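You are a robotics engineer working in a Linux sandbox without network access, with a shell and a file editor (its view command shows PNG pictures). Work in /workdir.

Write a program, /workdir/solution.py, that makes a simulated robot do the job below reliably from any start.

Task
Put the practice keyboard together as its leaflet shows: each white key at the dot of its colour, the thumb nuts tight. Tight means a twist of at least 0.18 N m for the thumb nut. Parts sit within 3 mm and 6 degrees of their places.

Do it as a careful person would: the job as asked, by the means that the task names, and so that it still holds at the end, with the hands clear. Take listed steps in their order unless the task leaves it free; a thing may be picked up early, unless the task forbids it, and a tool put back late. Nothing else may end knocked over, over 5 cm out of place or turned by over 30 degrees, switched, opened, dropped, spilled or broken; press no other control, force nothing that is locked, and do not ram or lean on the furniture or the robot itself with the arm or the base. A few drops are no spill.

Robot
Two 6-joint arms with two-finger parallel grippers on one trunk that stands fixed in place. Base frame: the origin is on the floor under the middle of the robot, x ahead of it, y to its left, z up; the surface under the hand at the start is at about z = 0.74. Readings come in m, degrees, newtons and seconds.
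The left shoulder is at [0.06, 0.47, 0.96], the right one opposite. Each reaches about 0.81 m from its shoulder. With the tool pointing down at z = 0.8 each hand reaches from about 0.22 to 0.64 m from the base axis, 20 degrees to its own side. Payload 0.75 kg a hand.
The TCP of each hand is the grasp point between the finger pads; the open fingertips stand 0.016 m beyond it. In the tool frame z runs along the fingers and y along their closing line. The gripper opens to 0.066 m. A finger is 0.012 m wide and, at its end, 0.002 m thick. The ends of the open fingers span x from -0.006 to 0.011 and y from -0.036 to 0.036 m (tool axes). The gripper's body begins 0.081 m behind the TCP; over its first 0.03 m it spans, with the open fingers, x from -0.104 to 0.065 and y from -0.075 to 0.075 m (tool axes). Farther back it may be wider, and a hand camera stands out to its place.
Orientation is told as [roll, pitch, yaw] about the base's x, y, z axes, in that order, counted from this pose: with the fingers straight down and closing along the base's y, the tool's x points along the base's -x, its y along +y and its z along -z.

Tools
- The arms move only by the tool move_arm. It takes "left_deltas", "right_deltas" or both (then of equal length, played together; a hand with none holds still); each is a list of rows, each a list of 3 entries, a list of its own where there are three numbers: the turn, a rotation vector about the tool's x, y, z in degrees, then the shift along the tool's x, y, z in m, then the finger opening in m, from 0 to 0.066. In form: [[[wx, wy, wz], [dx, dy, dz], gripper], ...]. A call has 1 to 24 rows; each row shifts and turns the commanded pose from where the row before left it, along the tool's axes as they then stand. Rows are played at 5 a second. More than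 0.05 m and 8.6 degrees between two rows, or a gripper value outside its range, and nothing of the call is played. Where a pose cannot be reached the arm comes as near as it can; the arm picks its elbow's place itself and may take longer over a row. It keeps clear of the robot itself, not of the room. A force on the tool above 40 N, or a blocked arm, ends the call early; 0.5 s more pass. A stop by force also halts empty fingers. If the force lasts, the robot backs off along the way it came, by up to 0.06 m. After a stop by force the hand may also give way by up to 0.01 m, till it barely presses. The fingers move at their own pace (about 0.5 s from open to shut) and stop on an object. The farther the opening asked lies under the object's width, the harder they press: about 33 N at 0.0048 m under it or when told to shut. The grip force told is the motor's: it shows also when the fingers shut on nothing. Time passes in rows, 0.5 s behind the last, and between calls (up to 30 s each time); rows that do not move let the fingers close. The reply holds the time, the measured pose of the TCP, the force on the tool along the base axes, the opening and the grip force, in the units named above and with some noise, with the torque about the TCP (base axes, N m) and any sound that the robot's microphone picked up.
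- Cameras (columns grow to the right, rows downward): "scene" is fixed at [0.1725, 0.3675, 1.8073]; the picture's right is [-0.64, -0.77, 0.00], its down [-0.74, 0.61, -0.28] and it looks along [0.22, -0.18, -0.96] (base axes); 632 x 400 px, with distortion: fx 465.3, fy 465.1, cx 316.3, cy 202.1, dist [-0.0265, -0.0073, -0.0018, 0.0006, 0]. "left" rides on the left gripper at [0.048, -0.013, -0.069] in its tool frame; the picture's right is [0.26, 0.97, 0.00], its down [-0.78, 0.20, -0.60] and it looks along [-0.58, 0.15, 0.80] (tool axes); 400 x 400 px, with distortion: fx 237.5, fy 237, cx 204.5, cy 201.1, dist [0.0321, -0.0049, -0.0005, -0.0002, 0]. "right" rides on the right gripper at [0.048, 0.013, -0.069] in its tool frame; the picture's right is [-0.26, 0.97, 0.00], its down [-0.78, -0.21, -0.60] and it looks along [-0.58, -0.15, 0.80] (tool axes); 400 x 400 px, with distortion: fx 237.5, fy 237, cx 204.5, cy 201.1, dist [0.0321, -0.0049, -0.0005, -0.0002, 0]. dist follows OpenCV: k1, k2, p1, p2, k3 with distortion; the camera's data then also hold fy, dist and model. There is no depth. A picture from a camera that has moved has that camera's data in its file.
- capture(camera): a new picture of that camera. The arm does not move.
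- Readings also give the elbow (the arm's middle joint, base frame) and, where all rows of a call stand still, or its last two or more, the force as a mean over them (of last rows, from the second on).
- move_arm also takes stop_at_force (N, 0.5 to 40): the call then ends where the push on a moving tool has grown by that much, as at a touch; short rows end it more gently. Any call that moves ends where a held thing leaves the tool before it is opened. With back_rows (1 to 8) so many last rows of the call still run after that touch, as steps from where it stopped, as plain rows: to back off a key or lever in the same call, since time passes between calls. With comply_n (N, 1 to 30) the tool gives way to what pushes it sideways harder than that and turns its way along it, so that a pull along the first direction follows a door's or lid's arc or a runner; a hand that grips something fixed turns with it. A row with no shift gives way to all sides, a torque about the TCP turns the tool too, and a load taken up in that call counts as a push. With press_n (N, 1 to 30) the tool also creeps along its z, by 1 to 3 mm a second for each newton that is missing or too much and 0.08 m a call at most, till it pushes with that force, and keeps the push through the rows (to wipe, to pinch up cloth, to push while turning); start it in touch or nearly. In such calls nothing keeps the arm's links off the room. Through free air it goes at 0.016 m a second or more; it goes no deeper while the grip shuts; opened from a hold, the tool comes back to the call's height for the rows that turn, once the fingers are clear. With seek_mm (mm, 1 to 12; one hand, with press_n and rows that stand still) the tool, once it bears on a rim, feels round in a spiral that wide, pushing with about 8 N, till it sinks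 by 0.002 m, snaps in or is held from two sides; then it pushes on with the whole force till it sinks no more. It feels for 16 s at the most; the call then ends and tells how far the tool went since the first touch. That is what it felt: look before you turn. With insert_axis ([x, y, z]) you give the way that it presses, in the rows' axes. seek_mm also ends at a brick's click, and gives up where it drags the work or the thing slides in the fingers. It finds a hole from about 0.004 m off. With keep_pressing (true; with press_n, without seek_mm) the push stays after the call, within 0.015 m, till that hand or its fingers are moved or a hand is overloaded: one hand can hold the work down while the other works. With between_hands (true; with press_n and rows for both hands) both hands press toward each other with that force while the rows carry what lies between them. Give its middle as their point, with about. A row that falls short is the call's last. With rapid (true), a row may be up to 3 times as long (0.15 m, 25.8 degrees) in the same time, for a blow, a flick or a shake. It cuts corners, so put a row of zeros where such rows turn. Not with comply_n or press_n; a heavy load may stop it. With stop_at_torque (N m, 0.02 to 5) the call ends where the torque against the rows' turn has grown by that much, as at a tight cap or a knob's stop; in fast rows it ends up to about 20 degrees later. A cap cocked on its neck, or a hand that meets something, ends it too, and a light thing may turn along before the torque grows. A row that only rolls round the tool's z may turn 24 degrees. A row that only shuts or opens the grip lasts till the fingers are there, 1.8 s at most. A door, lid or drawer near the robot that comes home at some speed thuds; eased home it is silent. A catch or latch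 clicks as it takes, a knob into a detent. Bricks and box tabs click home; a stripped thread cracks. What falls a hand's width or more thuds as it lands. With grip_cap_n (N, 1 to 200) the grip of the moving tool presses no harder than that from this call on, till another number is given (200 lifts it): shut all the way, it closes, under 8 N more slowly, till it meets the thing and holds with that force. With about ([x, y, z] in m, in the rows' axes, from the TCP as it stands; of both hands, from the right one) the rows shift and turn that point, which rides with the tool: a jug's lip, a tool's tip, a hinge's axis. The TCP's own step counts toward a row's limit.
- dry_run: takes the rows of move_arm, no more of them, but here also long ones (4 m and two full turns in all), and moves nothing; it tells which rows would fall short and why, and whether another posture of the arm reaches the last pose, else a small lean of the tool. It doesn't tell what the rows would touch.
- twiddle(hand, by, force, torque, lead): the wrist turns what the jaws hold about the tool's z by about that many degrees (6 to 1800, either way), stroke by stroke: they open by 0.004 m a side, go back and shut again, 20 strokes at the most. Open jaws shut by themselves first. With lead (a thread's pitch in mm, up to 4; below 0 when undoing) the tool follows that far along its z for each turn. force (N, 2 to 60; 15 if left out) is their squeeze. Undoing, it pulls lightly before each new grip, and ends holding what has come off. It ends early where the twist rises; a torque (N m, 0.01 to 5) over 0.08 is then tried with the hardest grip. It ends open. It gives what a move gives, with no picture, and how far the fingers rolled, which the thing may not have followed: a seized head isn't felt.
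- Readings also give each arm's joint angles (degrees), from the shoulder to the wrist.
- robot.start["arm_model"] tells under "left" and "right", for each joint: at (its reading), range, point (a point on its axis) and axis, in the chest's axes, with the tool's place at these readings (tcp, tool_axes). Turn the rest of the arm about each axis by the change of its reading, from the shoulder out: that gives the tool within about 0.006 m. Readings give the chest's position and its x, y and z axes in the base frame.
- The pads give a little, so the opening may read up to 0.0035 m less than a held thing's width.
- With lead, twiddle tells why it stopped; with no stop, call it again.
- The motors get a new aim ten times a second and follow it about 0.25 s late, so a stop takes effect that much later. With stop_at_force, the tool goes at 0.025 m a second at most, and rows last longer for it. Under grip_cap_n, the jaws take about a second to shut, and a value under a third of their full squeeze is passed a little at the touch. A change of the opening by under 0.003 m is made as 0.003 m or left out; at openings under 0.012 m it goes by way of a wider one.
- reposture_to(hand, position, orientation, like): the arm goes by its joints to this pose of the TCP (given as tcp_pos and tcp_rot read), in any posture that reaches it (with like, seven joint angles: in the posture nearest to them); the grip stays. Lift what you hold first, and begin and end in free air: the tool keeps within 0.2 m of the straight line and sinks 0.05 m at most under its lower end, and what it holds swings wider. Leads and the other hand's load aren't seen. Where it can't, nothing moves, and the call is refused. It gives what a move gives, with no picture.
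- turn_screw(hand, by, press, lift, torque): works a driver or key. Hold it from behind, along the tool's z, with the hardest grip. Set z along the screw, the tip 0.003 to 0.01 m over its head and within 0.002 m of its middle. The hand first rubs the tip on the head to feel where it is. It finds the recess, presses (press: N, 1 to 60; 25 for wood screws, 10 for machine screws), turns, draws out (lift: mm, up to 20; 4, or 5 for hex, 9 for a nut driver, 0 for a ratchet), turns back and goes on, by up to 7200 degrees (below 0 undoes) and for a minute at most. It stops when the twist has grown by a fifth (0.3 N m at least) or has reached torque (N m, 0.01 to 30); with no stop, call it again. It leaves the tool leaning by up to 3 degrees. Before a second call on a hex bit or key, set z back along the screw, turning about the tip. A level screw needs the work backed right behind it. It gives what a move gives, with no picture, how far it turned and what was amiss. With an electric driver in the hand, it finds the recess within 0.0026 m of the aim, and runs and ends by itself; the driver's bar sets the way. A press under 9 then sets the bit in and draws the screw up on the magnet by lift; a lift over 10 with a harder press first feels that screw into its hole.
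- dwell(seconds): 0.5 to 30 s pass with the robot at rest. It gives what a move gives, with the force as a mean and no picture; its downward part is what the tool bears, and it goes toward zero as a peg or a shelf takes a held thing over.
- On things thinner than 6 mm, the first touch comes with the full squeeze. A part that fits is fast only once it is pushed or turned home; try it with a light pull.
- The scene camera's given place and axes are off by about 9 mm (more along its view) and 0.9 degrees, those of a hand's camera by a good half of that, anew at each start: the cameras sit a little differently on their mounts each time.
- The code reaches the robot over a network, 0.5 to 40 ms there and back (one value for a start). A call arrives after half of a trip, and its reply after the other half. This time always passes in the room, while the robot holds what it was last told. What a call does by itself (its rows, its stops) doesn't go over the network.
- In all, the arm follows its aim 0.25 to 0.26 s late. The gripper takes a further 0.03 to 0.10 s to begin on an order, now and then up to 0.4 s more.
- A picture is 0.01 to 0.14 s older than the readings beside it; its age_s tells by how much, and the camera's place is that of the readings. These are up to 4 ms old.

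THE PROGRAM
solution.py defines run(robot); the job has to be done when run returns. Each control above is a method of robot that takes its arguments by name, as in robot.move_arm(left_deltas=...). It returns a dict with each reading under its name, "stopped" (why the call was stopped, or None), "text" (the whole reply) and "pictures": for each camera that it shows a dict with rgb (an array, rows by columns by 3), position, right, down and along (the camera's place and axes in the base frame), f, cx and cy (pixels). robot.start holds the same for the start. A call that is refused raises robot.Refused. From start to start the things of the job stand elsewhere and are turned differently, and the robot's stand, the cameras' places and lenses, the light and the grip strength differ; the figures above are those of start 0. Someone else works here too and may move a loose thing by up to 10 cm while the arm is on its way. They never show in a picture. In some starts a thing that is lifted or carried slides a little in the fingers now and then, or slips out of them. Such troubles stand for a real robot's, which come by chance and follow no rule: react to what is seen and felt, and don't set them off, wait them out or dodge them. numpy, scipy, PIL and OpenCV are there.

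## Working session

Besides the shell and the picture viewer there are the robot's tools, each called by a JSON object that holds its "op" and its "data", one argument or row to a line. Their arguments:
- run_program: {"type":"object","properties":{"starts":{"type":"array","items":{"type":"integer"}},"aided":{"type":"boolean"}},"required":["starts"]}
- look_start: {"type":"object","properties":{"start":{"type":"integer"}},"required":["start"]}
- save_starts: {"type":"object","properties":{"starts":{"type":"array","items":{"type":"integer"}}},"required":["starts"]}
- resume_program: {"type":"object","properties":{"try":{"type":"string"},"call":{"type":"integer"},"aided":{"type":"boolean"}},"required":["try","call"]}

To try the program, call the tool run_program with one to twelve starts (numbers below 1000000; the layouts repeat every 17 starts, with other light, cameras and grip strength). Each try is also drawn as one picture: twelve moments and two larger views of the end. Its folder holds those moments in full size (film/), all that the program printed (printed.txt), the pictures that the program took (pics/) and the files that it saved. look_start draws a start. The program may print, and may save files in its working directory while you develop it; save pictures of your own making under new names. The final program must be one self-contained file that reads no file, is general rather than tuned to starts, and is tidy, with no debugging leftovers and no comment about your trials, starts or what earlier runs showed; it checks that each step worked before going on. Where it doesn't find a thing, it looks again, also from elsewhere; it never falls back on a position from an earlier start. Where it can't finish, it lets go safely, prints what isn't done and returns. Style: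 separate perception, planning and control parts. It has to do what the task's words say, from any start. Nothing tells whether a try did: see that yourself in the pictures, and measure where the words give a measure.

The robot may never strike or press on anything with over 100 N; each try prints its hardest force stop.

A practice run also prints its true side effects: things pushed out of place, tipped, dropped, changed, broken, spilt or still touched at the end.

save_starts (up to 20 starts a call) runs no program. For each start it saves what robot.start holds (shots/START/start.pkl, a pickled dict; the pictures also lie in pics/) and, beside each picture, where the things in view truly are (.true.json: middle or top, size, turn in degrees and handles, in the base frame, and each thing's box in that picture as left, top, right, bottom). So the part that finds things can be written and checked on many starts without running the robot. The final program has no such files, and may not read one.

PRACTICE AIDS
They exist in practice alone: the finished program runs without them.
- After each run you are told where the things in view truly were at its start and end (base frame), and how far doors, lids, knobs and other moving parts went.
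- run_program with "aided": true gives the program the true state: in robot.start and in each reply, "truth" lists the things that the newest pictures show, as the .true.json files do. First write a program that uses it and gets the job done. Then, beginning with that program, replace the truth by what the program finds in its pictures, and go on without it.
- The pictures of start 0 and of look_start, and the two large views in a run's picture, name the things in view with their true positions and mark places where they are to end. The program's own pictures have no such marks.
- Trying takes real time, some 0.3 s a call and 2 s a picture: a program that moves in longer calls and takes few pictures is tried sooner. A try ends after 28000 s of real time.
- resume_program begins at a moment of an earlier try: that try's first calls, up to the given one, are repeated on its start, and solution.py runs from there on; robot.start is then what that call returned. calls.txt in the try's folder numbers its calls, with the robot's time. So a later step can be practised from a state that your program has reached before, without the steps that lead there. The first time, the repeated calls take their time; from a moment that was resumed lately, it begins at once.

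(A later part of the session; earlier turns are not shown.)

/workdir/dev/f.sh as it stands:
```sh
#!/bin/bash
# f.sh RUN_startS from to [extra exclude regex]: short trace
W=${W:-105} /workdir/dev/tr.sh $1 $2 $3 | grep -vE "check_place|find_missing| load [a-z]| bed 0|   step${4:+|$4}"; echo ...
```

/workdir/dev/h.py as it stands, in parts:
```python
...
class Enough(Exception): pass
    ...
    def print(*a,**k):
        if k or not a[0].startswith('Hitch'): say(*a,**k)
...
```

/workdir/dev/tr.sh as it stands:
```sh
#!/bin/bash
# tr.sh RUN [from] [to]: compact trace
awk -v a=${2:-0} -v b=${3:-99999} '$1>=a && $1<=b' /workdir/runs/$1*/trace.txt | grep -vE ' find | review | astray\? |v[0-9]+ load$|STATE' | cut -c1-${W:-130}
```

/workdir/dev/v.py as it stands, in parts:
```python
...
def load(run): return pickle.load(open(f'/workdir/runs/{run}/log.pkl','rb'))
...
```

{"op": "run_program", "data": {
  "starts": [208,211,212,215,217,218,206,209,214,216,204,220]
}}

```text
start 208: the program ran to its end; ended at 1248 s after 670 calls; force stops 0; side effects: none; picture: runs/034_start208/film.png
truly, at the start (base frame, m): key bed middle [0.443, -0.01, 0.791], turned -92.0 degrees; do key middle [0.462, 0.317, 0.758], turned -92.0 degrees; re key middle [0.459, 0.188, 0.758], turned -92.0 degrees; mi key middle [0.465, 0.403, 0.758], turned -92.0 degrees; fa key middle [0.458, 0.145, 0.758], turned -92.0 degrees; sol key middle [0.461, 0.274, 0.758], turned -92.0 degrees; la key middle [0.464, 0.36, 0.758], turned -92.0 degrees; si key middle [0.46, 0.231, 0.758], turned -92.0 degrees; sharp key middle [0.462, -0.162, 0.763], turned -92.0 degrees; sharp key middle [0.461, -0.201, 0.763], turned -92.0 degrees; sharp key middle [0.46, -0.24, 0.763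], turned -92.0 degrees; sharp key middle [0.496, -0.275, 0.763], turned -87.0 degrees; sharp key middle [0.458, -0.318, 0.763], turned -92.0 degrees; cheek block middle [0.443, -0.366, 0.767], turned -92.0 degrees; cheek block middle [0.442, -0.419, 0.767], turned -92.0 degrees; key stop rail middle [0.224, -0.014, 0.756], turned 96.0 degrees
truly, at the end (base frame, m): key bed middle [0.445, -0.009, 0.791], turned -92.0 degrees; do key middle [0.457, 0.062, 0.785], turned -92.0 degrees; re key middle [0.455, 0.038, 0.785], turned -92.0 degrees; mi key middle [0.454, 0.014, 0.785], turned -92.0 degrees; fa key middle [0.455, -0.009, 0.785], turned -92.0 degrees; sol key middle [0.454, -0.032, 0.785], turned -92.0 degrees; la key middle [0.453, -0.056, 0.785], turned -92.0 degrees; si key middle [0.452, -0.079, 0.785], turned -92.0 degrees; sharp key middle [0.477, -0.045, 0.79], turned -92.0 degrees; sharp key middle [0.477, -0.018, 0.79], turned -92.0 degrees; sharp key middle [0.478, 0.052, 0.79], turned -92.0 degrees; sharp key middle [0.476, -0.072, 0.79], turned -92.0 degrees; sharp key middle [0.48, 0.023, 0.79], turned -92.0 degrees; cheek block middle [0.453, -0.106, 0.784], turned -92.0 degrees; cheek block middle [0.457, 0.088, 0.784], turned -92.0 degrees; key stop rail middle [0.332, -0.044, 0.774], turned 88.0 degrees
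dev stop at rail

start 211: the program ran to its end; ended at 1847 s after 1047 calls; force stops 0; side effects: none; picture: runs/034_start211/film.png
truly, at the start (base frame, m): key bed middle [0.446, 0.018, 0.791], turned -99.0 degrees; do key middle [0.561, 0.348, 0.758], turned -92.0 degrees; re key middle [0.557, 0.219, 0.758], turned -92.0 degrees; mi key middle [0.563, 0.434, 0.758], turned -92.0 degrees; fa key middle [0.556, 0.176, 0.758], turned -92.0 degrees; sol key middle [0.56, 0.305, 0.758], turned -92.0 degrees; la key middle [0.562, 0.391, 0.758], turned -92.0 degrees; si key middle [0.559, 0.262, 0.758], turned -92.0 degrees; sharp key middle [0.56, -0.132, 0.763], turned -92.0 degrees; sharp key middle [0.559, -0.171, 0.763], turned -92.0 degrees; sharp key middle [0.558, -0.21, 0.763], turned -92.0 degrees; sharp key middle [0.557, -0.249, 0.763], turned -92.0 degrees; sharp key middle [0.556, -0.288, 0.763], turned -92.0 degrees; cheek block middle [0.541, -0.335, 0.767], turned -92.0 degrees; cheek block middle [0.54, -0.388, 0.767], turned -92.0 degrees; key stop rail middle [0.349, 0.361, 0.757], turned 82.0 degrees
truly, at the end (base frame, m): key bed middle [0.445, 0.016, 0.791], turned -99.0 degrees; do key middle [0.465, 0.084, 0.785], turned -99.0 degrees; re key middle [0.463, 0.061, 0.785], turned -99.0 degrees; mi key middle [0.458, 0.037, 0.785], turned -99.0 degrees; fa key middle [0.454, 0.014, 0.785], turned -99.0 degrees; sol key middle [0.451, -0.009, 0.785], turned -99.0 degrees; la key middle [0.447, -0.032, 0.785], turned -99.0 degrees; si key middle [0.444, -0.055, 0.785], turned -99.0 degrees; sharp key middle [0.467, -0.05, 0.79], turned -99.0 degrees; sharp key middle [0.472, -0.024, 0.79], turned -99.0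 degrees; sharp key middle [0.477, 0.002, 0.79], turned -99.0 degrees; sharp key middle [0.486, 0.071, 0.79], turned -98.0 degrees; sharp key middle [0.482, 0.043, 0.79], turned -99.0 degrees; cheek block middle [0.44, -0.082, 0.784], turned -99.0 degrees; cheek block middle [0.47, 0.111, 0.784], turned -99.0 degrees; key stop rail middle [0.495, 0.008, 0.81], turned 81.0 degrees
The keyboard is put together, and both nuts are tight.

start 212: the program ran to its end; ended at 1345 s after 707 calls; force stops 0; side effects: none; picture: runs/034_start212/film.png
truly, at the start (base frame, m): key bed middle [0.437, 0.025, 0.791], turned -90.0 degrees; do key middle [0.445, 0.352, 0.758], turned -90.0 degrees; re key middle [0.446, 0.223, 0.758], turned -90.0 degrees; mi key middle [0.444, 0.438, 0.758], turned -90.0 degrees; fa key middle [0.446, 0.18, 0.758], turned -90.0 degrees; sol key middle [0.445, 0.309, 0.758], turned -90.0 degrees; la key middle [0.445, 0.395, 0.758], turned -90.0 degrees; si key middle [0.446, 0.266, 0.758], turned -90.0 degrees; sharp key middle [0.461, -0.127, 0.763], turned -90.0 degrees; sharp key middle [0.452, -0.161, 0.763], turned -89.0 degrees; sharp key middle [0.462, -0.205, 0.763], turned -90.0 degrees; sharp key middle [0.462, -0.244, 0.763], turned -90.0 degrees; sharp key middle [0.463, -0.283, 0.763], turned -90.0 degrees; cheek block middle [0.47, -0.33, 0.767], turned 82.0 degrees; cheek block middle [0.519, -0.392, 0.767], turned 90.0 degrees; key stop rail middle [0.218, 0.097, 0.756], turned -99.0 degrees
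truly, at the end (base frame, m): key bed middle [0.438, 0.026, 0.791], turned -89.0 degrees; do key middle [0.447, 0.096, 0.785], turned -89.0 degrees; re key middle [0.447, 0.073, 0.785], turned -89.0 degrees; mi key middle [0.447, 0.049, 0.785], turned -89.0 degrees; fa key middle [0.448, 0.025, 0.785], turned -89.0 degrees; sol key middle [0.447, 0.002, 0.785], turned -89.0 degrees; la key middle [0.448, -0.021, 0.785], turned -90.0 degrees; si key middle [0.448, -0.044, 0.785], turned -89.0 degrees; sharp key middle [0.471, -0.009, 0.79], turned -90.0 degrees; sharp key middle [0.47, 0.017, 0.79], turned -89.0 degrees; sharp key middle [0.47, 0.087, 0.79], turned -90.0 degrees; sharp key middle [0.471, 0.059, 0.79], turned -90.0 degrees; sharp key middle [0.471, -0.036, 0.79], turned -90.0 degrees; cheek block middle [0.447, 0.123, 0.784], turned -90.0 degrees; cheek block middle [0.448, -0.072, 0.784], turned -90.0 degrees; key stop rail middle [0.216, 0.097, 0.756], turned -99.0 degrees
dev stop at rail

start 215: the program ran to its end; ended at 2178 s after 1145 calls; force stops 0; side effects: none; picture: runs/034_start215/film.png
truly, at the start (base frame, m): key bed middle [0.435, 0.044, 0.791], turned -90.0 degrees; do key middle [0.442, 0.371, 0.758], turned -90.0 degrees; re key middle [0.443, 0.242, 0.758], turned -90.0 degrees; mi key middle [0.559, 0.509, 0.751], turned -91.0 degrees; fa key middle [0.444, 0.199, 0.758], turned -90.0 degrees; sol key middle [0.443, 0.328, 0.758], turned -90.0 degrees; la key middle [0.442, 0.414, 0.758], turned -90.0 degrees; si key middle [0.443, 0.285, 0.758], turned -90.0 degrees; sharp key middle [0.459, -0.108, 0.763], turned -90.0 degrees; sharp key middle [0.459, -0.147, 0.763], turned -90.0 degrees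; sharp key middle [0.459, -0.186, 0.763], turned -90.0 degrees; sharp key middle [0.46, -0.225, 0.763], turned -90.0 degrees; sharp key middle [0.46, -0.264, 0.763], turned -90.0 degrees; cheek block middle [0.311, -0.293, 0.767], turned 180.0 degrees; cheek block middle [0.536, -0.376, 0.767], turned -95.0 degrees; key stop rail middle [0.268, 0.322, 0.757], turned -90.0 degrees
truly, at the end (base frame, m): key bed middle [0.436, 0.045, 0.791], turned -90.0 degrees; do key middle [0.446, 0.116, 0.785], turned -90.0 degrees; re key middle [0.446, 0.092, 0.785], turned -90.0 degrees; mi key middle [0.446, 0.069, 0.785], turned -90.0 degrees; fa key middle [0.447, 0.045, 0.785], turned -90.0 degrees; sol key middle [0.447, 0.022, 0.785], turned -90.0 degrees; la key middle [0.446, -0.002, 0.785], turned -90.0 degrees; si key middle [0.447, -0.025, 0.785], turned -90.0 degrees; sharp key middle [0.47, -0.017, 0.79], turned -90.0 degrees; sharp key middle [0.47, 0.009, 0.79], turned -90.0 degrees; sharp key middle [0.468, 0.078, 0.79], turned -90.0 degrees; sharp key middle [0.469, 0.106, 0.79], turned -90.0 degrees; sharp key middle [0.47, 0.037, 0.79], turned -90.0 degrees; cheek block middle [0.446, 0.142, 0.784], turned -90.0 degrees; cheek block middle [0.447, -0.053, 0.784], turned -90.0 degrees; key stop rail middle [0.485, 0.045, 0.81], turned -90.0 degrees

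start 217: the program ran to its end; ended at 1895 s after 1039 calls; force stops 0; side effects: none; picture: runs/034_start217/film.png
truly, at the start (base frame, m): key bed middle [0.486, 0.07, 0.791], turned -89.0 degrees; do key middle [0.49, 0.397, 0.758], turned -89.0 degrees; re key middle [0.492, 0.268, 0.758], turned -89.0 degrees; mi key middle [0.488, 0.483, 0.758], turned -89.0 degrees; fa key middle [0.493, 0.225, 0.758], turned -89.0 degrees; sol key middle [0.491, 0.354, 0.758], turned -89.0 degrees; la key middle [0.489, 0.44, 0.758], turned -89.0 degrees; si key middle [0.491, 0.311, 0.758], turned -89.0 degrees; sharp key middle [0.512, -0.082, 0.763], turned -89.0 degrees; sharp key middle [0.517, -0.11, 0.763], turned 91.0 degrees; sharp key middle [0.513, -0.16, 0.763], turned -89.0 degrees; sharp key middle [0.514, -0.199, 0.763], turned -89.0 degrees; sharp key middle [0.515, -0.238, 0.763], turned -89.0 degrees; cheek block middle [0.503, -0.286, 0.767], turned -89.0 degrees; cheek block middle [0.504, -0.339, 0.767], turned -89.0 degrees; key stop rail middle [0.28, 0.332, 0.757], turned 107.0 degrees
truly, at the end (base frame, m): key bed middle [0.492, 0.07, 0.791], turned -87.0 degrees; do key middle [0.499, 0.141, 0.785], turned -87.0 degrees; re key middle [0.5, 0.117, 0.785], turned -87.0 degrees; mi key middle [0.501, 0.094, 0.785], turned -87.0 degrees; fa key middle [0.502, 0.071, 0.785], turned -88.0 degrees; sol key middle [0.503, 0.048, 0.785], turned -87.0 degrees; la key middle [0.504, 0.024, 0.785], turned -88.0 degrees; si key middle [0.505, 0.001, 0.785], turned -88.0 degrees; sharp key middle [0.526, 0.037, 0.79], turned -88.0 degrees; sharp key middle [0.527, 0.01, 0.79], turned -87.0 degrees; sharp key middle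 [0.525, 0.064, 0.79], turned -87.0 degrees; sharp key middle [0.522, 0.133, 0.79], turned -87.0 degrees; sharp key middle [0.523, 0.105, 0.79], turned -87.0 degrees; cheek block middle [0.497, 0.168, 0.784], turned -88.0 degrees; cheek block middle [0.506, -0.027, 0.784], turned -87.0 degrees; key stop rail middle [0.542, 0.072, 0.81], turned -87.0 degrees
The keyboard is put together, and both nuts are tight.

start 218: the program ran to its end; ended at 2093 s after 1131 calls; force stops 0; side effects: none; picture: runs/034_start218/film.png
truly, at the start (base frame, m): key bed middle [0.49, 0.012, 0.791], turned -88.0 degrees; do key middle [0.489, 0.339, 0.758], turned -88.0 degrees; re key middle [0.493, 0.21, 0.758], turned -88.0 degrees; mi key middle [0.486, 0.425, 0.758], turned -88.0 degrees; fa key middle [0.495, 0.167, 0.758], turned -88.0 degrees; sol key middle [0.49, 0.296, 0.758], turned -88.0 degrees; la key middle [0.487, 0.382, 0.758], turned -88.0 degrees; si key middle [0.492, 0.253, 0.758], turned -88.0 degrees; sharp key middle [0.518, -0.139, 0.763], turned -88.0 degrees; sharp key middle [0.52, -0.178, 0.763], turned -88.0 degrees; sharp key middle [0.471, -0.215, 0.763], turned -88.0 degrees; sharp key middle [0.522, -0.256, 0.763], turned -88.0 degrees; sharp key middle [0.524, -0.295, 0.763], turned -88.0 degrees; cheek block middle [0.512, -0.344, 0.767], turned -88.0 degrees; cheek block middle [0.514, -0.397, 0.767], turned -88.0 degrees; key stop rail middle [0.292, 0.326, 0.757], turned 72.0 degrees
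truly, at the end (base frame, m): key bed middle [0.49, 0.01, 0.791], turned -88.0 degrees; do key middle [0.497, 0.081, 0.785], turned -88.0 degrees; re key middle [0.5, 0.058, 0.785], turned -88.0 degrees; mi key middle [0.498, 0.034, 0.785], turned -88.0 degrees; fa key middle [0.5, 0.011, 0.785], turned -88.0 degrees; sol key middle [0.501, -0.013, 0.785], turned -88.0 degrees; la key middle [0.501, -0.037, 0.785], turned -88.0 degrees; si key middle [0.502, -0.06, 0.785], turned -88.0 degrees; sharp key middle [0.525, -0.024, 0.79], turned -88.0 degrees; sharp key middle [0.522, 0.003, 0.79], turned -88.0 degrees; sharp key middle [0.521, 0.072, 0.79], turned -88.0 degrees; sharp key middle [0.526, -0.051, 0.79], turned -88.0 degrees; sharp key middle [0.523, 0.044, 0.79], turned -88.0 degrees; cheek block middle [0.497, 0.108, 0.784], turned -88.0 degrees; cheek block middle [0.502, -0.088, 0.784], turned -88.0 degrees; key stop rail middle [0.54, 0.012, 0.81], turned 92.0 degrees
The keyboard is put together, and both nuts are tight.

start 206: the program ran to its end; ended at 1986 s after 1096 calls; force stops 0; side effects: none; picture: runs/034_start206/film.png
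truly, at the start (base frame, m): key bed middle [0.531, 0.068, 0.791], turned -88.0 degrees; do key middle [0.53, 0.395, 0.758], turned -88.0 degrees; re key middle [0.535, 0.266, 0.758], turned -88.0 degrees; mi key middle [0.596, 0.496, 0.758], turned -99.0 degrees; fa key middle [0.536, 0.223, 0.758], turned -88.0 degrees; sol key middle [0.532, 0.352, 0.758], turned -88.0 degrees; la key middle [0.529, 0.438, 0.758], turned -88.0 degrees; si key middle [0.533, 0.309, 0.758], turned -88.0 degrees; sharp key middle [0.599, -0.085, 0.763], turned 93.0 degrees; sharp key middle [0.56, -0.123, 0.763], turned -88.0 degrees; sharp key middle [0.562, -0.162, 0.763], turned -88.0 degrees; sharp key middle [0.553, -0.192, 0.763], turned 95.0 degrees; sharp key middle [0.564, -0.24, 0.763], turned -88.0 degrees; cheek block middle [0.553, -0.288, 0.767], turned -88.0 degrees; cheek block middle [0.555, -0.341, 0.767], turned -88.0 degrees; key stop rail middle [0.32, 0.289, 0.757], turned -84.0 degrees
truly, at the end (base frame, m): key bed middle [0.532, 0.063, 0.791], turned -88.0 degrees; do key middle [0.54, 0.134, 0.785], turned -89.0 degrees; re key middle [0.54, 0.11, 0.785], turned -88.0 degrees; mi key middle [0.541, 0.087, 0.785], turned -88.0 degrees; fa key middle [0.542, 0.063, 0.785], turned -88.0 degrees; sol key middle [0.542, 0.04, 0.785], turned -88.0 degrees; la key middle [0.543, 0.016, 0.785], turned -88.0 degrees; si key middle [0.544, -0.007, 0.785], turned -88.0 degrees; sharp key middle [0.565, 0.002, 0.79], turned -89.0 degrees; sharp key middle [0.567, 0.029, 0.79], turned -89.0 degrees; sharp key middle [0.564, 0.056, 0.79], turned -89.0 degrees; sharp key middle [0.564, 0.125, 0.79], turned -89.0 degrees; sharp key middle [0.563, 0.097, 0.79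], turned -88.0 degrees; cheek block middle [0.544, -0.035, 0.784], turned -89.0 degrees; cheek block middle [0.539, 0.161, 0.784], turned -89.0 degrees; key stop rail middle [0.582, 0.064, 0.81], turned -89.0 degrees
The keyboard is put together, and both nuts are tight.

start 209: the program ran to its end; ended at 606 s after 222 calls; force stops 0; side effects: none; picture: runs/034_start209/film.png
truly, at the start (base frame, m): key bed middle [0.43, 0.1, 0.791], turned -90.0 degrees; do key middle [0.44, 0.427, 0.758], turned -90.0 degrees; re key middle [0.44, 0.298, 0.758], turned -90.0 degrees; mi key middle [0.44, 0.513, 0.758], turned -90.0 degrees; fa key middle [0.44, 0.255, 0.758], turned -90.0 degrees; sol key middle [0.44, 0.384, 0.758], turned -90.0 degrees; la key middle [0.44, 0.47, 0.758], turned -90.0 degrees; si key middle [0.44, 0.341, 0.758], turned -90.0 degrees; sharp key middle [0.453, -0.052, 0.763], turned -90.0 degrees; sharp key middle [0.453, -0.091, 0.763], turned -90.0 degrees; sharp key middle [0.453, -0.13, 0.763], turned -90.0 degrees; sharp key middle [0.453, -0.169, 0.763], turned -90.0 degrees; sharp key middle [0.453, -0.208, 0.763], turned -90.0 degrees; cheek block middle [0.265, -0.279, 0.767], turned 2.0 degrees; cheek block middle [0.44, -0.309, 0.767], turned -90.0 degrees; key stop rail middle [0.262, 0.352, 0.757], turned 93.0 degrees
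truly, at the end (base frame, m): key bed middle [0.432, 0.098, 0.791], turned -91.0 degrees; do key middle [0.444, 0.168, 0.785], turned -91.0 degrees; re key middle [0.446, 0.194, 0.793], turned 57.0 degrees; mi key middle [0.44, 0.513, 0.758], turned -90.0 degrees; fa key middle [0.44, 0.255, 0.758], turned -90.0 degrees; sol key middle [0.44, 0.384, 0.758], turned -90.0 degrees; la key middle [0.44, 0.47, 0.758], turned -90.0 degrees; si key middle [0.44, 0.341, 0.758], turned -90.0 degrees; sharp key middle [0.453, -0.052, 0.763], turned -90.0 degrees; sharp key middle [0.453, -0.091, 0.763], turned -90.0 degrees; sharp key middle [0.453, -0.13, 0.763], turned -90.0 degrees; sharp key middle [0.453, -0.169, 0.763], turned -90.0 degrees; sharp key middle [0.453, -0.208, 0.763], turned -90.0 degrees; cheek block middle [0.265, -0.279, 0.767], turned 2.0 degrees; cheek block middle [0.44, -0.309, 0.767], turned -90.0 degrees; key stop rail middle [0.262, 0.352, 0.757], turned 93.0 degrees
dev stop at re

start 214: the program ran to its end; ended at 1801 s after 948 calls; force stops 0; side effects: none; picture: runs/034_start214/film.png
truly, at the start (base frame, m): key bed middle [0.415, 0.013, 0.791], turned -90.0 degrees; do key middle [0.425, 0.34, 0.758], turned -90.0 degrees; re key middle [0.425, 0.211, 0.758], turned -90.0 degrees; mi key middle [0.432, 0.429, 0.758], turned 95.0 degrees; fa key middle [0.425, 0.168, 0.758], turned -90.0 degrees; sol key middle [0.425, 0.297, 0.758], turned -90.0 degrees; la key middle [0.425, 0.383, 0.758], turned -90.0 degrees; si key middle [0.425, 0.254, 0.758], turned -90.0 degrees; sharp key middle [0.438, -0.139, 0.763], turned -90.0 degrees; sharp key middle [0.438, -0.178, 0.763], turned -90.0 degrees;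 sharp key middle [0.438, -0.217, 0.763], turned -90.0 degrees; sharp key middle [0.438, -0.256, 0.763], turned -90.0 degrees; sharp key middle [0.47, -0.308, 0.763], turned 92.0 degrees; cheek block middle [0.425, -0.343, 0.767], turned -90.0 degrees; cheek block middle [0.425, -0.396, 0.767], turned -90.0 degrees; key stop rail middle [0.25, 0.293, 0.757], turned -90.0 degrees
truly, at the end (base frame, m): key bed middle [0.416, 0.015, 0.791], turned -90.0 degrees; do key middle [0.426, 0.086, 0.785], turned -91.0 degrees; re key middle [0.426, 0.062, 0.785], turned -91.0 degrees; mi key middle [0.426, 0.038, 0.785], turned -90.0 degrees; fa key middle [0.426, 0.015, 0.785], turned -90.0 degrees; sol key middle [0.426, -0.009, 0.785], turned -90.0 degrees; la key middle [0.426, -0.032, 0.785], turned -90.0 degrees; si key middle [0.426, -0.055, 0.785], turned -90.0 degrees; sharp key middle [0.449, -0.02, 0.79], turned -90.0 degrees; sharp key middle [0.448, 0.006, 0.79], turned -90.0 degrees; sharp key middle [0.448, 0.048, 0.79], turned -90.0 degrees; sharp key middle [0.448, 0.076, 0.79], turned -91.0 degrees; sharp key middle [0.449, -0.047, 0.79], turned -90.0 degrees; cheek block middle [0.425, -0.083, 0.784], turned 90.0 degrees; cheek block middle [0.425, 0.113, 0.784], turned -90.0 degrees; key stop rail middle [0.465, 0.015, 0.81], turned 90.0 degrees
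dev stop at nut

start 216: the program ran to its end; ended at 2015 s after 1085 calls; force stops 0; side effects: none; picture: runs/034_start216/film.png
truly, at the start (base frame, m): key bed middle [0.421, 0.036, 0.791], turned -90.0 degrees; do key middle [0.429, 0.363, 0.758], turned -90.0 degrees; re key middle [0.43, 0.234, 0.758], turned -90.0 degrees; mi key middle [0.429, 0.449, 0.758], turned -90.0 degrees; fa key middle [0.43, 0.191, 0.758], turned -90.0 degrees; sol key middle [0.43, 0.32, 0.758], turned -90.0 degrees; la key middle [0.429, 0.406, 0.758], turned -90.0 degrees; si key middle [0.43, 0.277, 0.758], turned -90.0 degrees; sharp key middle [0.445, -0.116, 0.763], turned -90.0 degrees; sharp key middle [0.446, -0.155, 0.763], turned -90.0 degrees; sharp key middle [0.501, -0.186, 0.763], turned -86.0 degrees; sharp key middle [0.446, -0.233, 0.763], turned -90.0 degrees; sharp key middle [0.446, -0.272, 0.763], turned -90.0 degrees; cheek block middle [0.434, -0.32, 0.767], turned -90.0 degrees; cheek block middle [0.498, -0.366, 0.767], turned 87.0 degrees; key stop rail middle [0.255, 0.315, 0.757], turned -90.0 degrees
truly, at the end (base frame, m): key bed middle [0.42, 0.037, 0.791], turned -89.0 degrees; do key middle [0.429, 0.107, 0.785], turned -90.0 degrees; re key middle [0.429, 0.084, 0.785], turned -89.0 degrees; mi key middle [0.43, 0.06, 0.785], turned -90.0 degrees; fa key middle [0.43, 0.037, 0.785], turned -90.0 degrees; sol key middle [0.43, 0.014, 0.785], turned -90.0 degrees; la key middle [0.43, -0.01, 0.785], turned -89.0 degrees; si key middle [0.431, -0.034, 0.785], turned -89.0 degrees; sharp key middle [0.453, -0.025, 0.79], turned -89.0 degrees; sharp key middle [0.452, 0.029, 0.79], turned -90.0 degrees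; sharp key middle [0.453, 0.002, 0.79], turned -89.0 degrees; sharp key middle [0.452, 0.098, 0.79], turned -89.0 degrees; sharp key middle [0.453, 0.07, 0.79], turned -89.0 degrees; cheek block middle [0.429, 0.134, 0.784], turned -90.0 degrees; cheek block middle [0.431, -0.061, 0.784], turned -89.0 degrees; key stop rail middle [0.47, 0.037, 0.81], turned 91.0 degrees
The keyboard is put together, and both nuts are tight.

start 204: the program ran to its end; ended at 2890 s after 1510 calls; force stops 0; side effects: none; picture: runs/034_start204/film.png
truly, at the start (base frame, m): key bed middle [0.427, 0.189, 0.791], turned -90.0 degrees; do key middle [0.436, 0.516, 0.758], turned -90.0 degrees; re key middle [0.436, 0.387, 0.758], turned -90.0 degrees; mi key middle [0.435, 0.602, 0.758], turned -90.0 degrees; fa key middle [0.436, 0.344, 0.758], turned -90.0 degrees; sol key middle [0.436, 0.473, 0.758], turned -90.0 degrees; la key middle [0.436, 0.559, 0.758], turned -90.0 degrees; si key middle [0.436, 0.43, 0.758], turned -90.0 degrees; sharp key middle [0.451, 0.037, 0.763], turned -90.0 degrees; sharp key middle [0.451, -0.002, 0.763], turned -90.0 degrees; sharp key middle [0.451, -0.041, 0.763], turned -90.0 degrees; sharp key middle [0.522, -0.08, 0.763], turned -81.0 degrees; sharp key middle [0.451, -0.119, 0.763], turned -90.0 degrees; cheek block middle [0.438, -0.167, 0.767], turned -90.0 degrees; cheek block middle [0.317, -0.216, 0.767], turned -90.0 degrees; key stop rail middle [0.237, 0.36, 0.757], turned 86.0 degrees
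truly, at the end (base frame, m): key bed middle [0.43, 0.185, 0.791], turned -90.0 degrees; do key middle [0.439, 0.255, 0.785], turned -90.0 degrees; re key middle [0.439, 0.232, 0.785], turned -90.0 degrees; mi key middle [0.439, 0.209, 0.785], turned -89.0 degrees; fa key middle [0.439, 0.185, 0.785], turned -89.0 degrees; sol key middle [0.439, 0.162, 0.785], turned -90.0 degrees; la key middle [0.44, 0.139, 0.785], turned -90.0 degrees; si key middle [0.441, 0.115, 0.785], turned -90.0 degrees; sharp key middle [0.463, 0.218, 0.79], turned -89.0 degrees; sharp key middle [0.461, 0.247, 0.79], turned -90.0 degrees; sharp key middle [0.462, 0.177, 0.79], turned -90.0 degrees; sharp key middle [0.464, 0.123, 0.79], turned -90.0 degrees; sharp key middle [0.463, 0.15, 0.79], turned -90.0 degrees; cheek block middle [0.44, 0.088, 0.784], turned -89.0 degrees; cheek block middle [0.439, 0.283, 0.784], turned -90.0 degrees; key stop rail middle [0.479, 0.186, 0.81], turned 90.0 degrees
The keyboard is put together, and both nuts are tight.

start 220: the program ran to its end; ended at 1769 s after 997 calls; force stops 0; side effects: none; picture: runs/034_start220/film.png
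truly, at the start (base frame, m): key bed middle [0.452, 0.005, 0.791], turned -91.0 degrees; do key middle [0.467, 0.332, 0.758], turned -91.0 degrees; re key middle [0.465, 0.203, 0.758], turned -91.0 degrees; mi key middle [0.468, 0.418, 0.758], turned -91.0 degrees; fa key middle [0.464, 0.16, 0.758], turned -91.0 degrees; sol key middle [0.466, 0.289, 0.758], turned -91.0 degrees; la key middle [0.467, 0.375, 0.758], turned -91.0 degrees; si key middle [0.465, 0.246, 0.758], turned -91.0 degrees; sharp key middle [0.499, -0.148, 0.763], turned -90.0 degrees; sharp key middle [0.472, -0.186, 0.763], turned -91.0 degrees; sharp key middle [0.471, -0.225, 0.763], turned -91.0 degrees; sharp key middle [0.47, -0.264, 0.763], turned -91.0 degrees; sharp key middle [0.47, -0.303, 0.763], turned -91.0 degrees; cheek block middle [0.456, -0.351, 0.767], turned -91.0 degrees; cheek block middle [0.455, -0.404, 0.767], turned -91.0 degrees; key stop rail middle [0.305, 0.338, 0.757], turned 100.0 degrees
truly, at the end (base frame, m): key bed middle [0.45, 0.002, 0.791], turned -93.0 degrees; do key middle [0.464, 0.071, 0.785], turned -92.0 degrees; re key middle [0.462, 0.048, 0.785], turned -93.0 degrees; mi key middle [0.46, 0.025, 0.785], turned -92.0 degrees; fa key middle [0.46, 0.002, 0.785], turned -93.0 degrees; sol key middle [0.459, -0.022, 0.785], turned -93.0 degrees; la key middle [0.458, -0.045, 0.785], turned -93.0 degrees; si key middle [0.457, -0.069, 0.785], turned -93.0 degrees; sharp key middle [0.483, -0.035, 0.79], turned -93.0 degrees; sharp key middle [0.482, -0.008, 0.79], turned -92.0 degrees; sharp key middle [0.48, -0.062, 0.79], turned -93.0 degrees; sharp key middle [0.486, 0.061, 0.79], turned -92.0 degrees; sharp key middle [0.486, 0.033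, 0.79], turned -92.0 degrees; cheek block middle [0.455, -0.096, 0.784], turned -93.0 degrees; cheek block middle [0.464, 0.099, 0.784], turned -93.0 degrees; key stop rail middle [0.501, 0.0, 0.81], turned 87.0 degrees
The keyboard is put together, and both nuts are tight.
```

```bash
cd /workdir; for s in 208 211 212 215 217 218 206 209 214 216 204 220; do echo "== $s $(grep END runs/034_start$s/trace.txt)"; grep -E "HITCH|INJECT|CRASH|TIME" runs/034_start$s/trace.txt | cut -c1-90 | sed 's/HITCH //' | awk '{$2="";printf "%s; ",$0}'; echo; done
```

```text
== 208 670 1248s END real 2307 cpu 206
549  fit the fingers do not get down to the rail; 566  fit the fingers do not get down to the rail; 583  fit the fingers do not get down to the rail; 600  fit the fingers do not get down to the rail; 639  fit the right arm did not get through; 652  fit the fingers do not get down to the rail; 662  fit no hand can get at the rail; 
== 211 1047 1847s END real 3827 cpu 184
76  fit the key bed is not where it was; 555  fit no hand can get at the nut; 589  fit the nut does not find its pin; 617  fit the right arm did not get through; 662  fit the nut does not find its pin; 691  fit the right arm did not get through; 721  fit the right arm did not get through; 
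== 212 707 1345s END real 2450 cpu 222
248  fit the key bed is not where it was; 279  fit the key bed is not where it was; 310  fit the key bed is not where it was; 614  fit the fingers do not get down to the rail; 631  fit the fingers do not get down to the rail; 647  fit the fingers do not get down to the rail; 659  fit the fingers do not get down to the rail; 673  fit the fingers do not get down to the rail; 686  fit the fingers do not get down to the rail; 698  fit the left arm did not get through; 
== 215 1145 2178s END real 5703 cpu 225
154  fit the mi has slipped; 394  fit the sharp has slipped; 768  fit the right arm did not get through; 827  fit the nut does not find its pin; 969  tighten the nut does not go down tight; 1035  tighten the nut does not go down tight; 1071  tighten the fingers do not get down to the nut; 1141  tighten the nut does not go down tight; 1145  TIME LIMIT; 
== 217 1039 1894s END real 4187 cpu 187
500  fit the cheek is not where it was; 998  tighten the hand does not get round the nut; 
== 218 1131 2093s END real 4531 cpu 234
121  fit the fingers do not get down to the mi; 378  fit the sharp has slipped; 656  fit the left arm did not get through; 766  tighten the nut is not where it was; 
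== 206 1096 1986s END real 4419 cpu 201

== 209 222 606s END real 1038 cpu 267
102  INJECT re 0.97 (407.4 152.8 880.9 | -179.8 -11.5 0.9); 104  fit the left arm did not get through; 117  fit the re is not where it was; 136  fit the fingers do not get down to the re; 156  fit the fingers do not get down to the re; 175  fit the fingers do not get down to the re; 195  fit the fingers do not get down to the re; 207  fit the re is not where it was; 
== 214 948 1801s END real 3466 cpu 292
219  INJECT la 0.29 (304.5 10.3 964.9 | 162.1 2.3 167.8); 221  fit the right arm did not get through; 268  fit the si has slipped; 505  INJECT cheek 0.99 (441.5 -92.3 909.6 | 179.6 -11.8 -0.3); 507  fit the right arm did not get through; 525  fit the fingers did not close on the cheek; 616  INJECT nut 0.87 (468.4 49.6 973.3 | 147.1 -27.8 107.3); 618  fit the right arm did not get through; 635  fit the left arm did not get through; 652  fit the left arm did not get through; 842  fit the nut is not where it was; 862  fit the left arm did not get through; 873  fit the nut is not where it was; 886  fit the right arm did not get through; 907  fit the left arm did not get through; 917  fit the left arm did not get through; 933  fit the left arm did not get through; 
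== 216 1085 2015s END real 4098 cpu 258
345  fit the sharp has slipped; 422  INJECT sharp 0.73 (483.3 -40.1 880.5 | 179.3 -34.2 2.0); 424  fit the right arm did not get through; 629  INJECT nut 0.36 (379.2 -56.0 883.9 | -154.7 20.1 -176.3); 631  fit the left arm did not get through; 718  fit the nut has slipped; 
== 204 1510 2890s END real 5130 cpu 579
88  fit the fingers do not get down to the do; 134  INJECT re 0.63 (417.1 294.1 879.5 | -179.6 0.1 0.0); 136  fit the left arm did not get through; 385  INJECT sharp 0.53 (481.3 148.1 884.5 | 179.5 -24.3 0.1); 387  fit the left arm did not get through; 740  INJECT cheek 0.97 (253.2 -35.0 892.8 | 180.0 0.3 92.6); 742  fit the right arm did not get through; 798  INJECT rail 0.16 (264.2 373.0 895.9 | 173.8 -12.8 -92.5); 800  fit the left arm did not get through; 850  INJECT nut 0.99 (474.1 279.5 888.9 | 180.0 -0.2 -10.5); 852  fit the left arm did not get through; 892  tighten the nut is not where it was; 1142  fit no hand can get at the nut; 1204  fit no hand can get at the nut; 1290  fit the nut is not where it was; 
== 220 997 1768s END real 3626 cpu 169
331  INJECT sharp 0.63 (380.9 -76.7 895.8 | -178.8 8.3 -57.6); 333  fit the right arm did not get through; 664  INJECT nut 0.39 (349.4 -184.3 885.5 | -180.0 0.3 56.4); 666  fit the right arm did not get through; 
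```

```bash
cd /workdir; W=135 dev/f.sh 034_start208 535 670 "stray" | head -50; cat dev/mv.sh; dev/mv.sh 034_start208 543 551
```

```text
535 917s release 4.5 [ 1.1 -0.3  0.6]
542 926s seated [[0.78, 1.24]] 0.78 (-0.2 -0.1 -1.2 | 0.9 -0.1 0.0)
542 926s v209 seated
542 926s STEP rail rail right False False 7.9 (102.2 0.0 18.5 | 180.0 -24.0 -0.0)
545 943s v211 part rail 0.72
549 949s HITCH fit the fingers do not get down to the rail
553 960s v212 check_bed True (448.0 -5.9 748.1 | 0.0 0.0 -1.4)
559 969s STEP rail rail right False False 7.9 (107.6 0.0 21.0 | 180.0 24.0 180.0)
562 980s v216 part rail 0.72
566 987s HITCH fit the fingers do not get down to the rail
570 999s v217 check_bed True (447.2 -5.6 748.1 | 0.0 -0.0 -1.2)
576 1010s STEP rail rail right False False 7.9 (121.1 0.0 18.0 | 180.0 -30.0 180.0)
579 1023s v221 part rail 0.70
583 1029s HITCH fit the fingers do not get down to the rail
587 1038s v222 check_bed True (448.0 -5.7 748.1 | 0.0 -0.0 -1.5)
593 1047s STEP rail rail right False False 8.0 (115.9 0.0 21.0 | 180.0 30.0 0.0)
596 1059s v226 part rail 0.74
600 1065s HITCH fit the fingers do not get down to the rail
604 1077s v227 check_bed True (447.8 -5.7 748.1 | 0.0 -0.0 -1.3)
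610 1086s STEP rail rail right False False 8.0 (43.9 0.0 17.4 | 180.0 -35.0 -0.0)
613 1101s v231 part rail 0.76
618 1108s gripped 27.3 [-0.7 -2.5 -2.6] 26.2
629 1122s STEP rail rail right True False 2.6 (51.6 0.0 21.0 | 180.0 24.0 180.0)
632 1131s v235 part rail 0.62
635 1136s gripped 23.0 [-1.2 -1.3  0.3] 26.2
639 1141s   ! move_arm stopped in row 8 (right hand): the held thing left the tool; the commanded pose is now the measured one stopped 
639 1141s HITCH fit the right arm did not get through
642 1146s v238 check_bed True (448.1 -3.9 748.1 | -0.0 -0.0 -1.3)
648 1156s STEP rail rail right False False 9.8 (76.0 0.0 20.6 | 180.0 15.0 0.0)
650 1181s v242 part rail 0.36
652 1186s HITCH fit the fingers do not get down to the rail
656 1197s v243 check_bed True (448.2 -5.5 748.1 | 0.0 -0.0 -1.2)
662 1207s HITCH fit no hand can get at the rail
664 1239s v247 check_bed True (449.4 -4.5 748.1 | -0.0 0.0 -1.3)
670 1248s END real 2307 cpu 206
...
#!/bin/bash
# mv.sh RUN from to: the moves log
awk -v a=${2:-0} -v b=${3:-99999} '$1>=a && $1<=b' /workdir/runs/$1*/moves.txt | sed -E 's/\[ +/[/g; s/ +\]/]/g; s/  +/ /g; s/\. / /g; s/\.\]/]/g' | cut -c1-${W:-200}
544 r 44 True q [59 31 98 35 48 123] dq [0 0.57 0.22 0.35 -0.68 -0.54] err [0.02 -0.22 -0.1 -0.11 0.51 0.16] miss [0.8 0.2 -2.2] [0.9, 1.4, 3.5] [-0.2, 0.15, 0.13] 65.9
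546 r 4 True q [58 34 98 38 45 120] dq [-0.04 0.37 0.01 0.26 -0.27 -0.36] err [0.04 -0.2 0.33 0.03 -0.31 -0.23] miss [0.3 0.6 -0.1] [-0.3, -0.4, 1.6] [-0.15, 0.18, 0.14] 48.0
547 r 7 True q [58 37 98 40 43 116] dq [-0 0.16 -0.03 0.1 -0.1 -0.12] err [-0.03 -0.83 0.13 0.35 -0.22 -0.49] miss [-1.5 -2.6 -6.6] [-4.9, -9.7, 11.8] [0.07, -0.27, -0.09] 47.2
548 r 2 True q [58 37 98 40 43 117] dq [0.01 0.28 -0.04 -0.12 0.07 0.16] err [-0.05 -0.69 -0.15 0.27 0.07 -0.27] miss [-1.6 -3.1 -6.6] [-0.3, -3.8, 11.6] [-0.17, -0.03, 0.08] 47.6
549 r 2 True q [58 37 98 40 43 117] dq [0.02 0.23 0.05 -0.09 -0.02 0.09] err [0 -0.68 -0.21 0.04 0.08 -0.1] miss [-1.6 -3.1 -6.5] [-3.8, -4.3, 11.3] [0.19, -0.34, -0.09] 47.6
551 r 18 True q [58 28 96 33 52 126] dq [0 -0.08 -0.03 -0.05 0.09 0.07] err [0.01 0.28 -0.27 -0.29 -0.04 0.29] miss [-1 -0.5 1.4] [1.2, 2.8, -4.7] [0.04, -0.05, -0.02] 55.8
```

```bash
cd /workdir; W=135 dev/f.sh 034_start212 600 707 "stray" | head -40; dev/mv.sh 034_start212 608 616; python3 - <<'EOF'
import json,glob
for s in (4,8):
    for f in glob.glob(f'/workdir/shots/{s}/pics/*scene.true.json'):
        d=json.load(open(f))
        for t in (d if isinstance(d,list) else d.get('things',d)):
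            if 'rail' in str(t)[:60] or 'mat' in str(t)[:60] or 'tray' in str(t)[:60]: print(s,t)
EOF
```

```text
601 1051s   holes [[-0.1, 1.9, -63.9], [-0.1, 1.0, -10.0]] [1.1, 1.7, 2.3]
602 1052s release 2.5 [ 0.3 -0.6  0.1]
609 1060s seated [[0.74, 1.22]] 0.74 (-0.1 0.6 -1.1 | 0.6 -0.3 -0.5)
609 1060s v229 seated
609 1060s STEP rail rail left False False 7.7 (43.9 0.0 17.4 | 180.0 -35.0 -0.0)
613 1077s v231 part rail 0.76
614 1079s   ! move_arm None left hand out of reach, approached as far as the arm can: row 5 (row 5: the arm would meet the robot's body
614 1079s HITCH fit the fingers do not get down to the rail
618 1088s v232 check_bed True (437.6 24.2 751.0 | 0.0 -0.0 0.7)
624 1110s STEP rail rail left False False 7.7 (102.2 0.0 18.5 | 180.0 -24.0 -0.0)
627 1125s v236 part rail 0.74
631 1131s HITCH fit the fingers do not get down to the rail
634 1139s v237 check_bed True (437.7 23.7 751.0 | 0.0 -0.0 0.7)
640 1152s STEP rail rail left False False 7.7 (117.8 0.0 19.0 | 180.0 -15.0 180.0)
643 1166s v241 part rail 0.72
647 1173s HITCH fit the fingers do not get down to the rail
650 1180s v242 check_bed True (437.4 24.5 751.0 | 0.0 -0.0 0.6)
656 1193s STEP rail rail left False False 7.7 (107.6 0.0 21.0 | 180.0 24.0 180.0)
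658 1205s v246 part rail 0.63
659 1207s   ! move_arm None left hand out of reach, approached as far as the arm can: row 3 (row 3: the arm would meet the robot's body
659 1207s HITCH fit the fingers do not get down to the rail
663 1216s v247 check_bed True (436.9 24.4 751.0 | 0.0 -0.0 0.6)
669 1227s STEP rail rail left False False 6.6 (46.2 0.0 18.5 | 180.0 -24.0 -0.0)
672 1248s v251 part rail 0.47
673 1250s   ! move_arm None left hand out of reach, approached as far as the arm can: row 5 (row 5: the arm would meet the robot's body
673 1250s HITCH fit the fingers do not get down to the rail
677 1258s v252 check_bed True (437.7 24.1 751.0 | 0.0 -0.0 0.8)
683 1272s STEP rail rail left False False 7.7 (112.0 0.0 20.6 | 180.0 15.0 0.0)
685 1282s v256 part rail 0.70
686 1284s   ! move_arm None left hand out of reach, approached as far as the arm can: row 3 (row 3: the arm would meet the robot's body
686 1284s HITCH fit the fingers do not get down to the rail
690 1293s v257 check_bed True (437.5 24.6 751.0 | 0.0 -0.0 0.6)
696 1304s STEP rail rail left False False 6.6 (104.9 0.0 19.1 | 180.0 -12.0 -0.0)
698 1324s   ! move_arm None left hand out of reach, approached as far as the arm can: row 20 (row 20: the arm would meet the robot's bo
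698 1324s HITCH fit the left arm did not get through
701 1331s v261 check_bed True (437.7 24.6 751.0 | 0.0 -0.0 0.6)
707 1345s END real 2450 cpu 222
...
608 r 7 True q [58 36 76 -32 61 -131] dq [0.28 -0.06 0.11 -0.36 0.14 -0.44] err [0.07 -0.09 -0.12 -0.09 0.34 -0.04] miss [0.2 0.1 -1.5] [4.4, 7.5, -3.0] [0.22, -0.01, 0.08] 66.0
611 r 30 True q [10 -15 116 0 79 10] dq [-0.26 -0.28 0.22 0.17 0.1 0.77] err [-0.03 -0.14 0.03 0.07 -0.11 -0.14] miss [-0.1 -0.1 -0.5] [7.9, 2.2, 1.6] [-0.03, -0.27, 0.03] 66.0
612 l 17 True q [-44 16 131 -58 38 -81] dq [0 0.82 0.18 -0.9 -0.58 1.21] err [0.31 0.21 -0.19 0.02 0.09 0.18] miss [-1.9 -0.3 0.5] [2.4, -1.3, 3.4] [0.01, 0.15, -0.12] 66.0
614 l 3 False q [-44 20 132 -63 36 -75] dq [0.04 0.75 0.12 -1.04 -0.31 1.29] err [-0.22 -0.87 0.05 0.9 -0.14 -1.45] miss [-0.4 0.5 -3.9] [1.2, -1.2, 2.5] [-0.02, 0.15, -0.16] 45.9
616 l 18 True q [-44 7 130 -49 44 -93] dq [0 -0.11 -0.04 0.12 0.1 -0.17] err [0.31 -0.14 -0.03 0.08 0.39 -0.1] miss [-0.7 -1 -1.1] [-0.7, 1.0, -5.4] [-0.06, -0.18, 0.11] 53.9
4 {'name': 'key stop rail', 'centre': [0.224, -0.014, 0.756], 'size': [0.222, 0.024, 0.016], 'yaw': 96.0, 'tilt': 18, 'foot_top_z': [0.74, 0.772], 'box': [300, 260, 402, 331]}
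8 {'name': 'key stop rail', 'centre': [0.218, 0.097, 0.756], 'size': [0.222, 0.024, 0.016], 'yaw': -99.0, 'tilt': 16, 'foot_top_z': [0.74, 0.772], 'box': [299, 269, 399, 332]}
```

```bash
cd /workdir; grep -h "robot's body" runs/034_start212/trace.txt | head -2 | cut -c1-420; cat dev/show.py; python3 dev/show.py 034_start208 3 1 211 231 242 2>&1 | tail -3; cp pics/a.png pics/b.png;  python3 dev/show.py 034_start212 3 1 231 236 241 2>&1 | tail -3; python3 -c "
import cv2,numpy as np
a=cv2.imread('pics/a.png');b=cv2.imread('pics/b.png');cv2.imwrite('pics/a.png',np.vstack([b,a]))"; cat src/32_hand.py; grep -n "rail" src/22_kit.py
```

```text
614 1079s   ! move_arm None left hand out of reach, approached as far as the arm can: row 5 (row 5: the arm would meet the robot's body; short by 0.004 m and 0.0 degrees)
659 1207s   ! move_arm None left hand out of reach, approached as far as the arm can: row 3 (row 3: the arm would meet the robot's body; short by 0.009 m and 0.0 degrees)
# show.py run cols zoom n n n ...   (negative n: no overlay)
from lib import *
L=logged(sys.argv[1]);N=[int(a) for a in sys.argv[4:]];z=float(sys.argv[3])
sheet([overlay(*revive(L[n]),z,6) if n>0 else cv2.resize(revive(L[-n])[0].rgb,None,fx=z,fy=z,interpolation=cv2.INTER_CUBIC) for n in N],int(sys.argv[2]),'/workdir/pics/a.png',labels=['%d %s'%(abs(n),L[abs(n)]['tag'][:22]) for n in N])

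# A finger's outline from its tip up: z, then its span in x and its thickness, in the tool's frame.
FINGER = np.array([(15, -2, 8.5, 2.5), (-48, -10.5, 26, 20), (-59, -12, 33.5, 22), (-80, -12, 27.5, 22)], float)
PAD_MIDDLE, PAD_GIVE = 3.0, 0.7
HAND_BLOCKS = (((35, 68), (-30, 30), (-111, -62)), ((-35, 35), (-75, 75), (-111, -81)),
               ((-106, -35), (-25, 25), (-140, -92)), ((-30, 30), (-35, 35), (-220, -111)))


def finger_slice(z, opening, side):
    """The two opposite corners of a cut through one finger."""
    left, right, thickness = (np.interp(-z, -FINGER[:, 0], FINGER[:, k]) for k in (1, 2, 3))
    pad = opening / 2 + PAD_GIVE
    return (left, right), (side * pad, side * (pad + thickness)), (z, z)


def finger_gaps(points, opening):
    """How far points in the tool's frame are from the fingers."""
    x, y, z = points.T
    (left, right), (inner, outer), _ = finger_slice(z, opening, 1)
    beyond = np.array([np.maximum(left - x, x - right), np.maximum(inner - abs(y), abs(y) - outer), z - FINGER[0, 0]])
    return np.linalg.norm(np.maximum(beyond, 0), axis=0)


def box_skin(spans, spacing):
    """Points all over the faces of a box."""
    axes = [np.linspace(low, high, int(np.ceil(abs(high - low) / spacing)) + 1) for low, high in spans]
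    grid = np.array(list(itertools.product(*axes)))
    return grid[((grid == grid[0]) | (grid == grid[-1])).any(1)]


@functools.lru_cache(maxsize=None)
def hand_points(opening):
    """Points on the hand, and how much more room than the fingertips each of them should be given."""
    fingers = [box_skin(finger_slice(z, opening, side), 4 if z > -10 else 9)
               for z in (15, 11, 7, 2, -4, -12, -21, -30, -39, -48, -59, -70) for side in (-1, 1)]
    points = np.concatenate(fingers + [box_skin(spans, 16) for spans in HAND_BLOCKS])
    return points, np.interp(-points[:, 2], (-15, 0, 60, 80), (0, 0.5, 4, 7))

69:          "rail": bar_shape("red", 222, 23.8, RAIL_HEIGHT, ((13, 3.85), (209, 3.85))), "nut": nut_shape()}
105:         + [Step("rail", shift(STUD_X, -111, RAIL_SEAT) @ turn_z(np.pi / 2), STUDS)]
```

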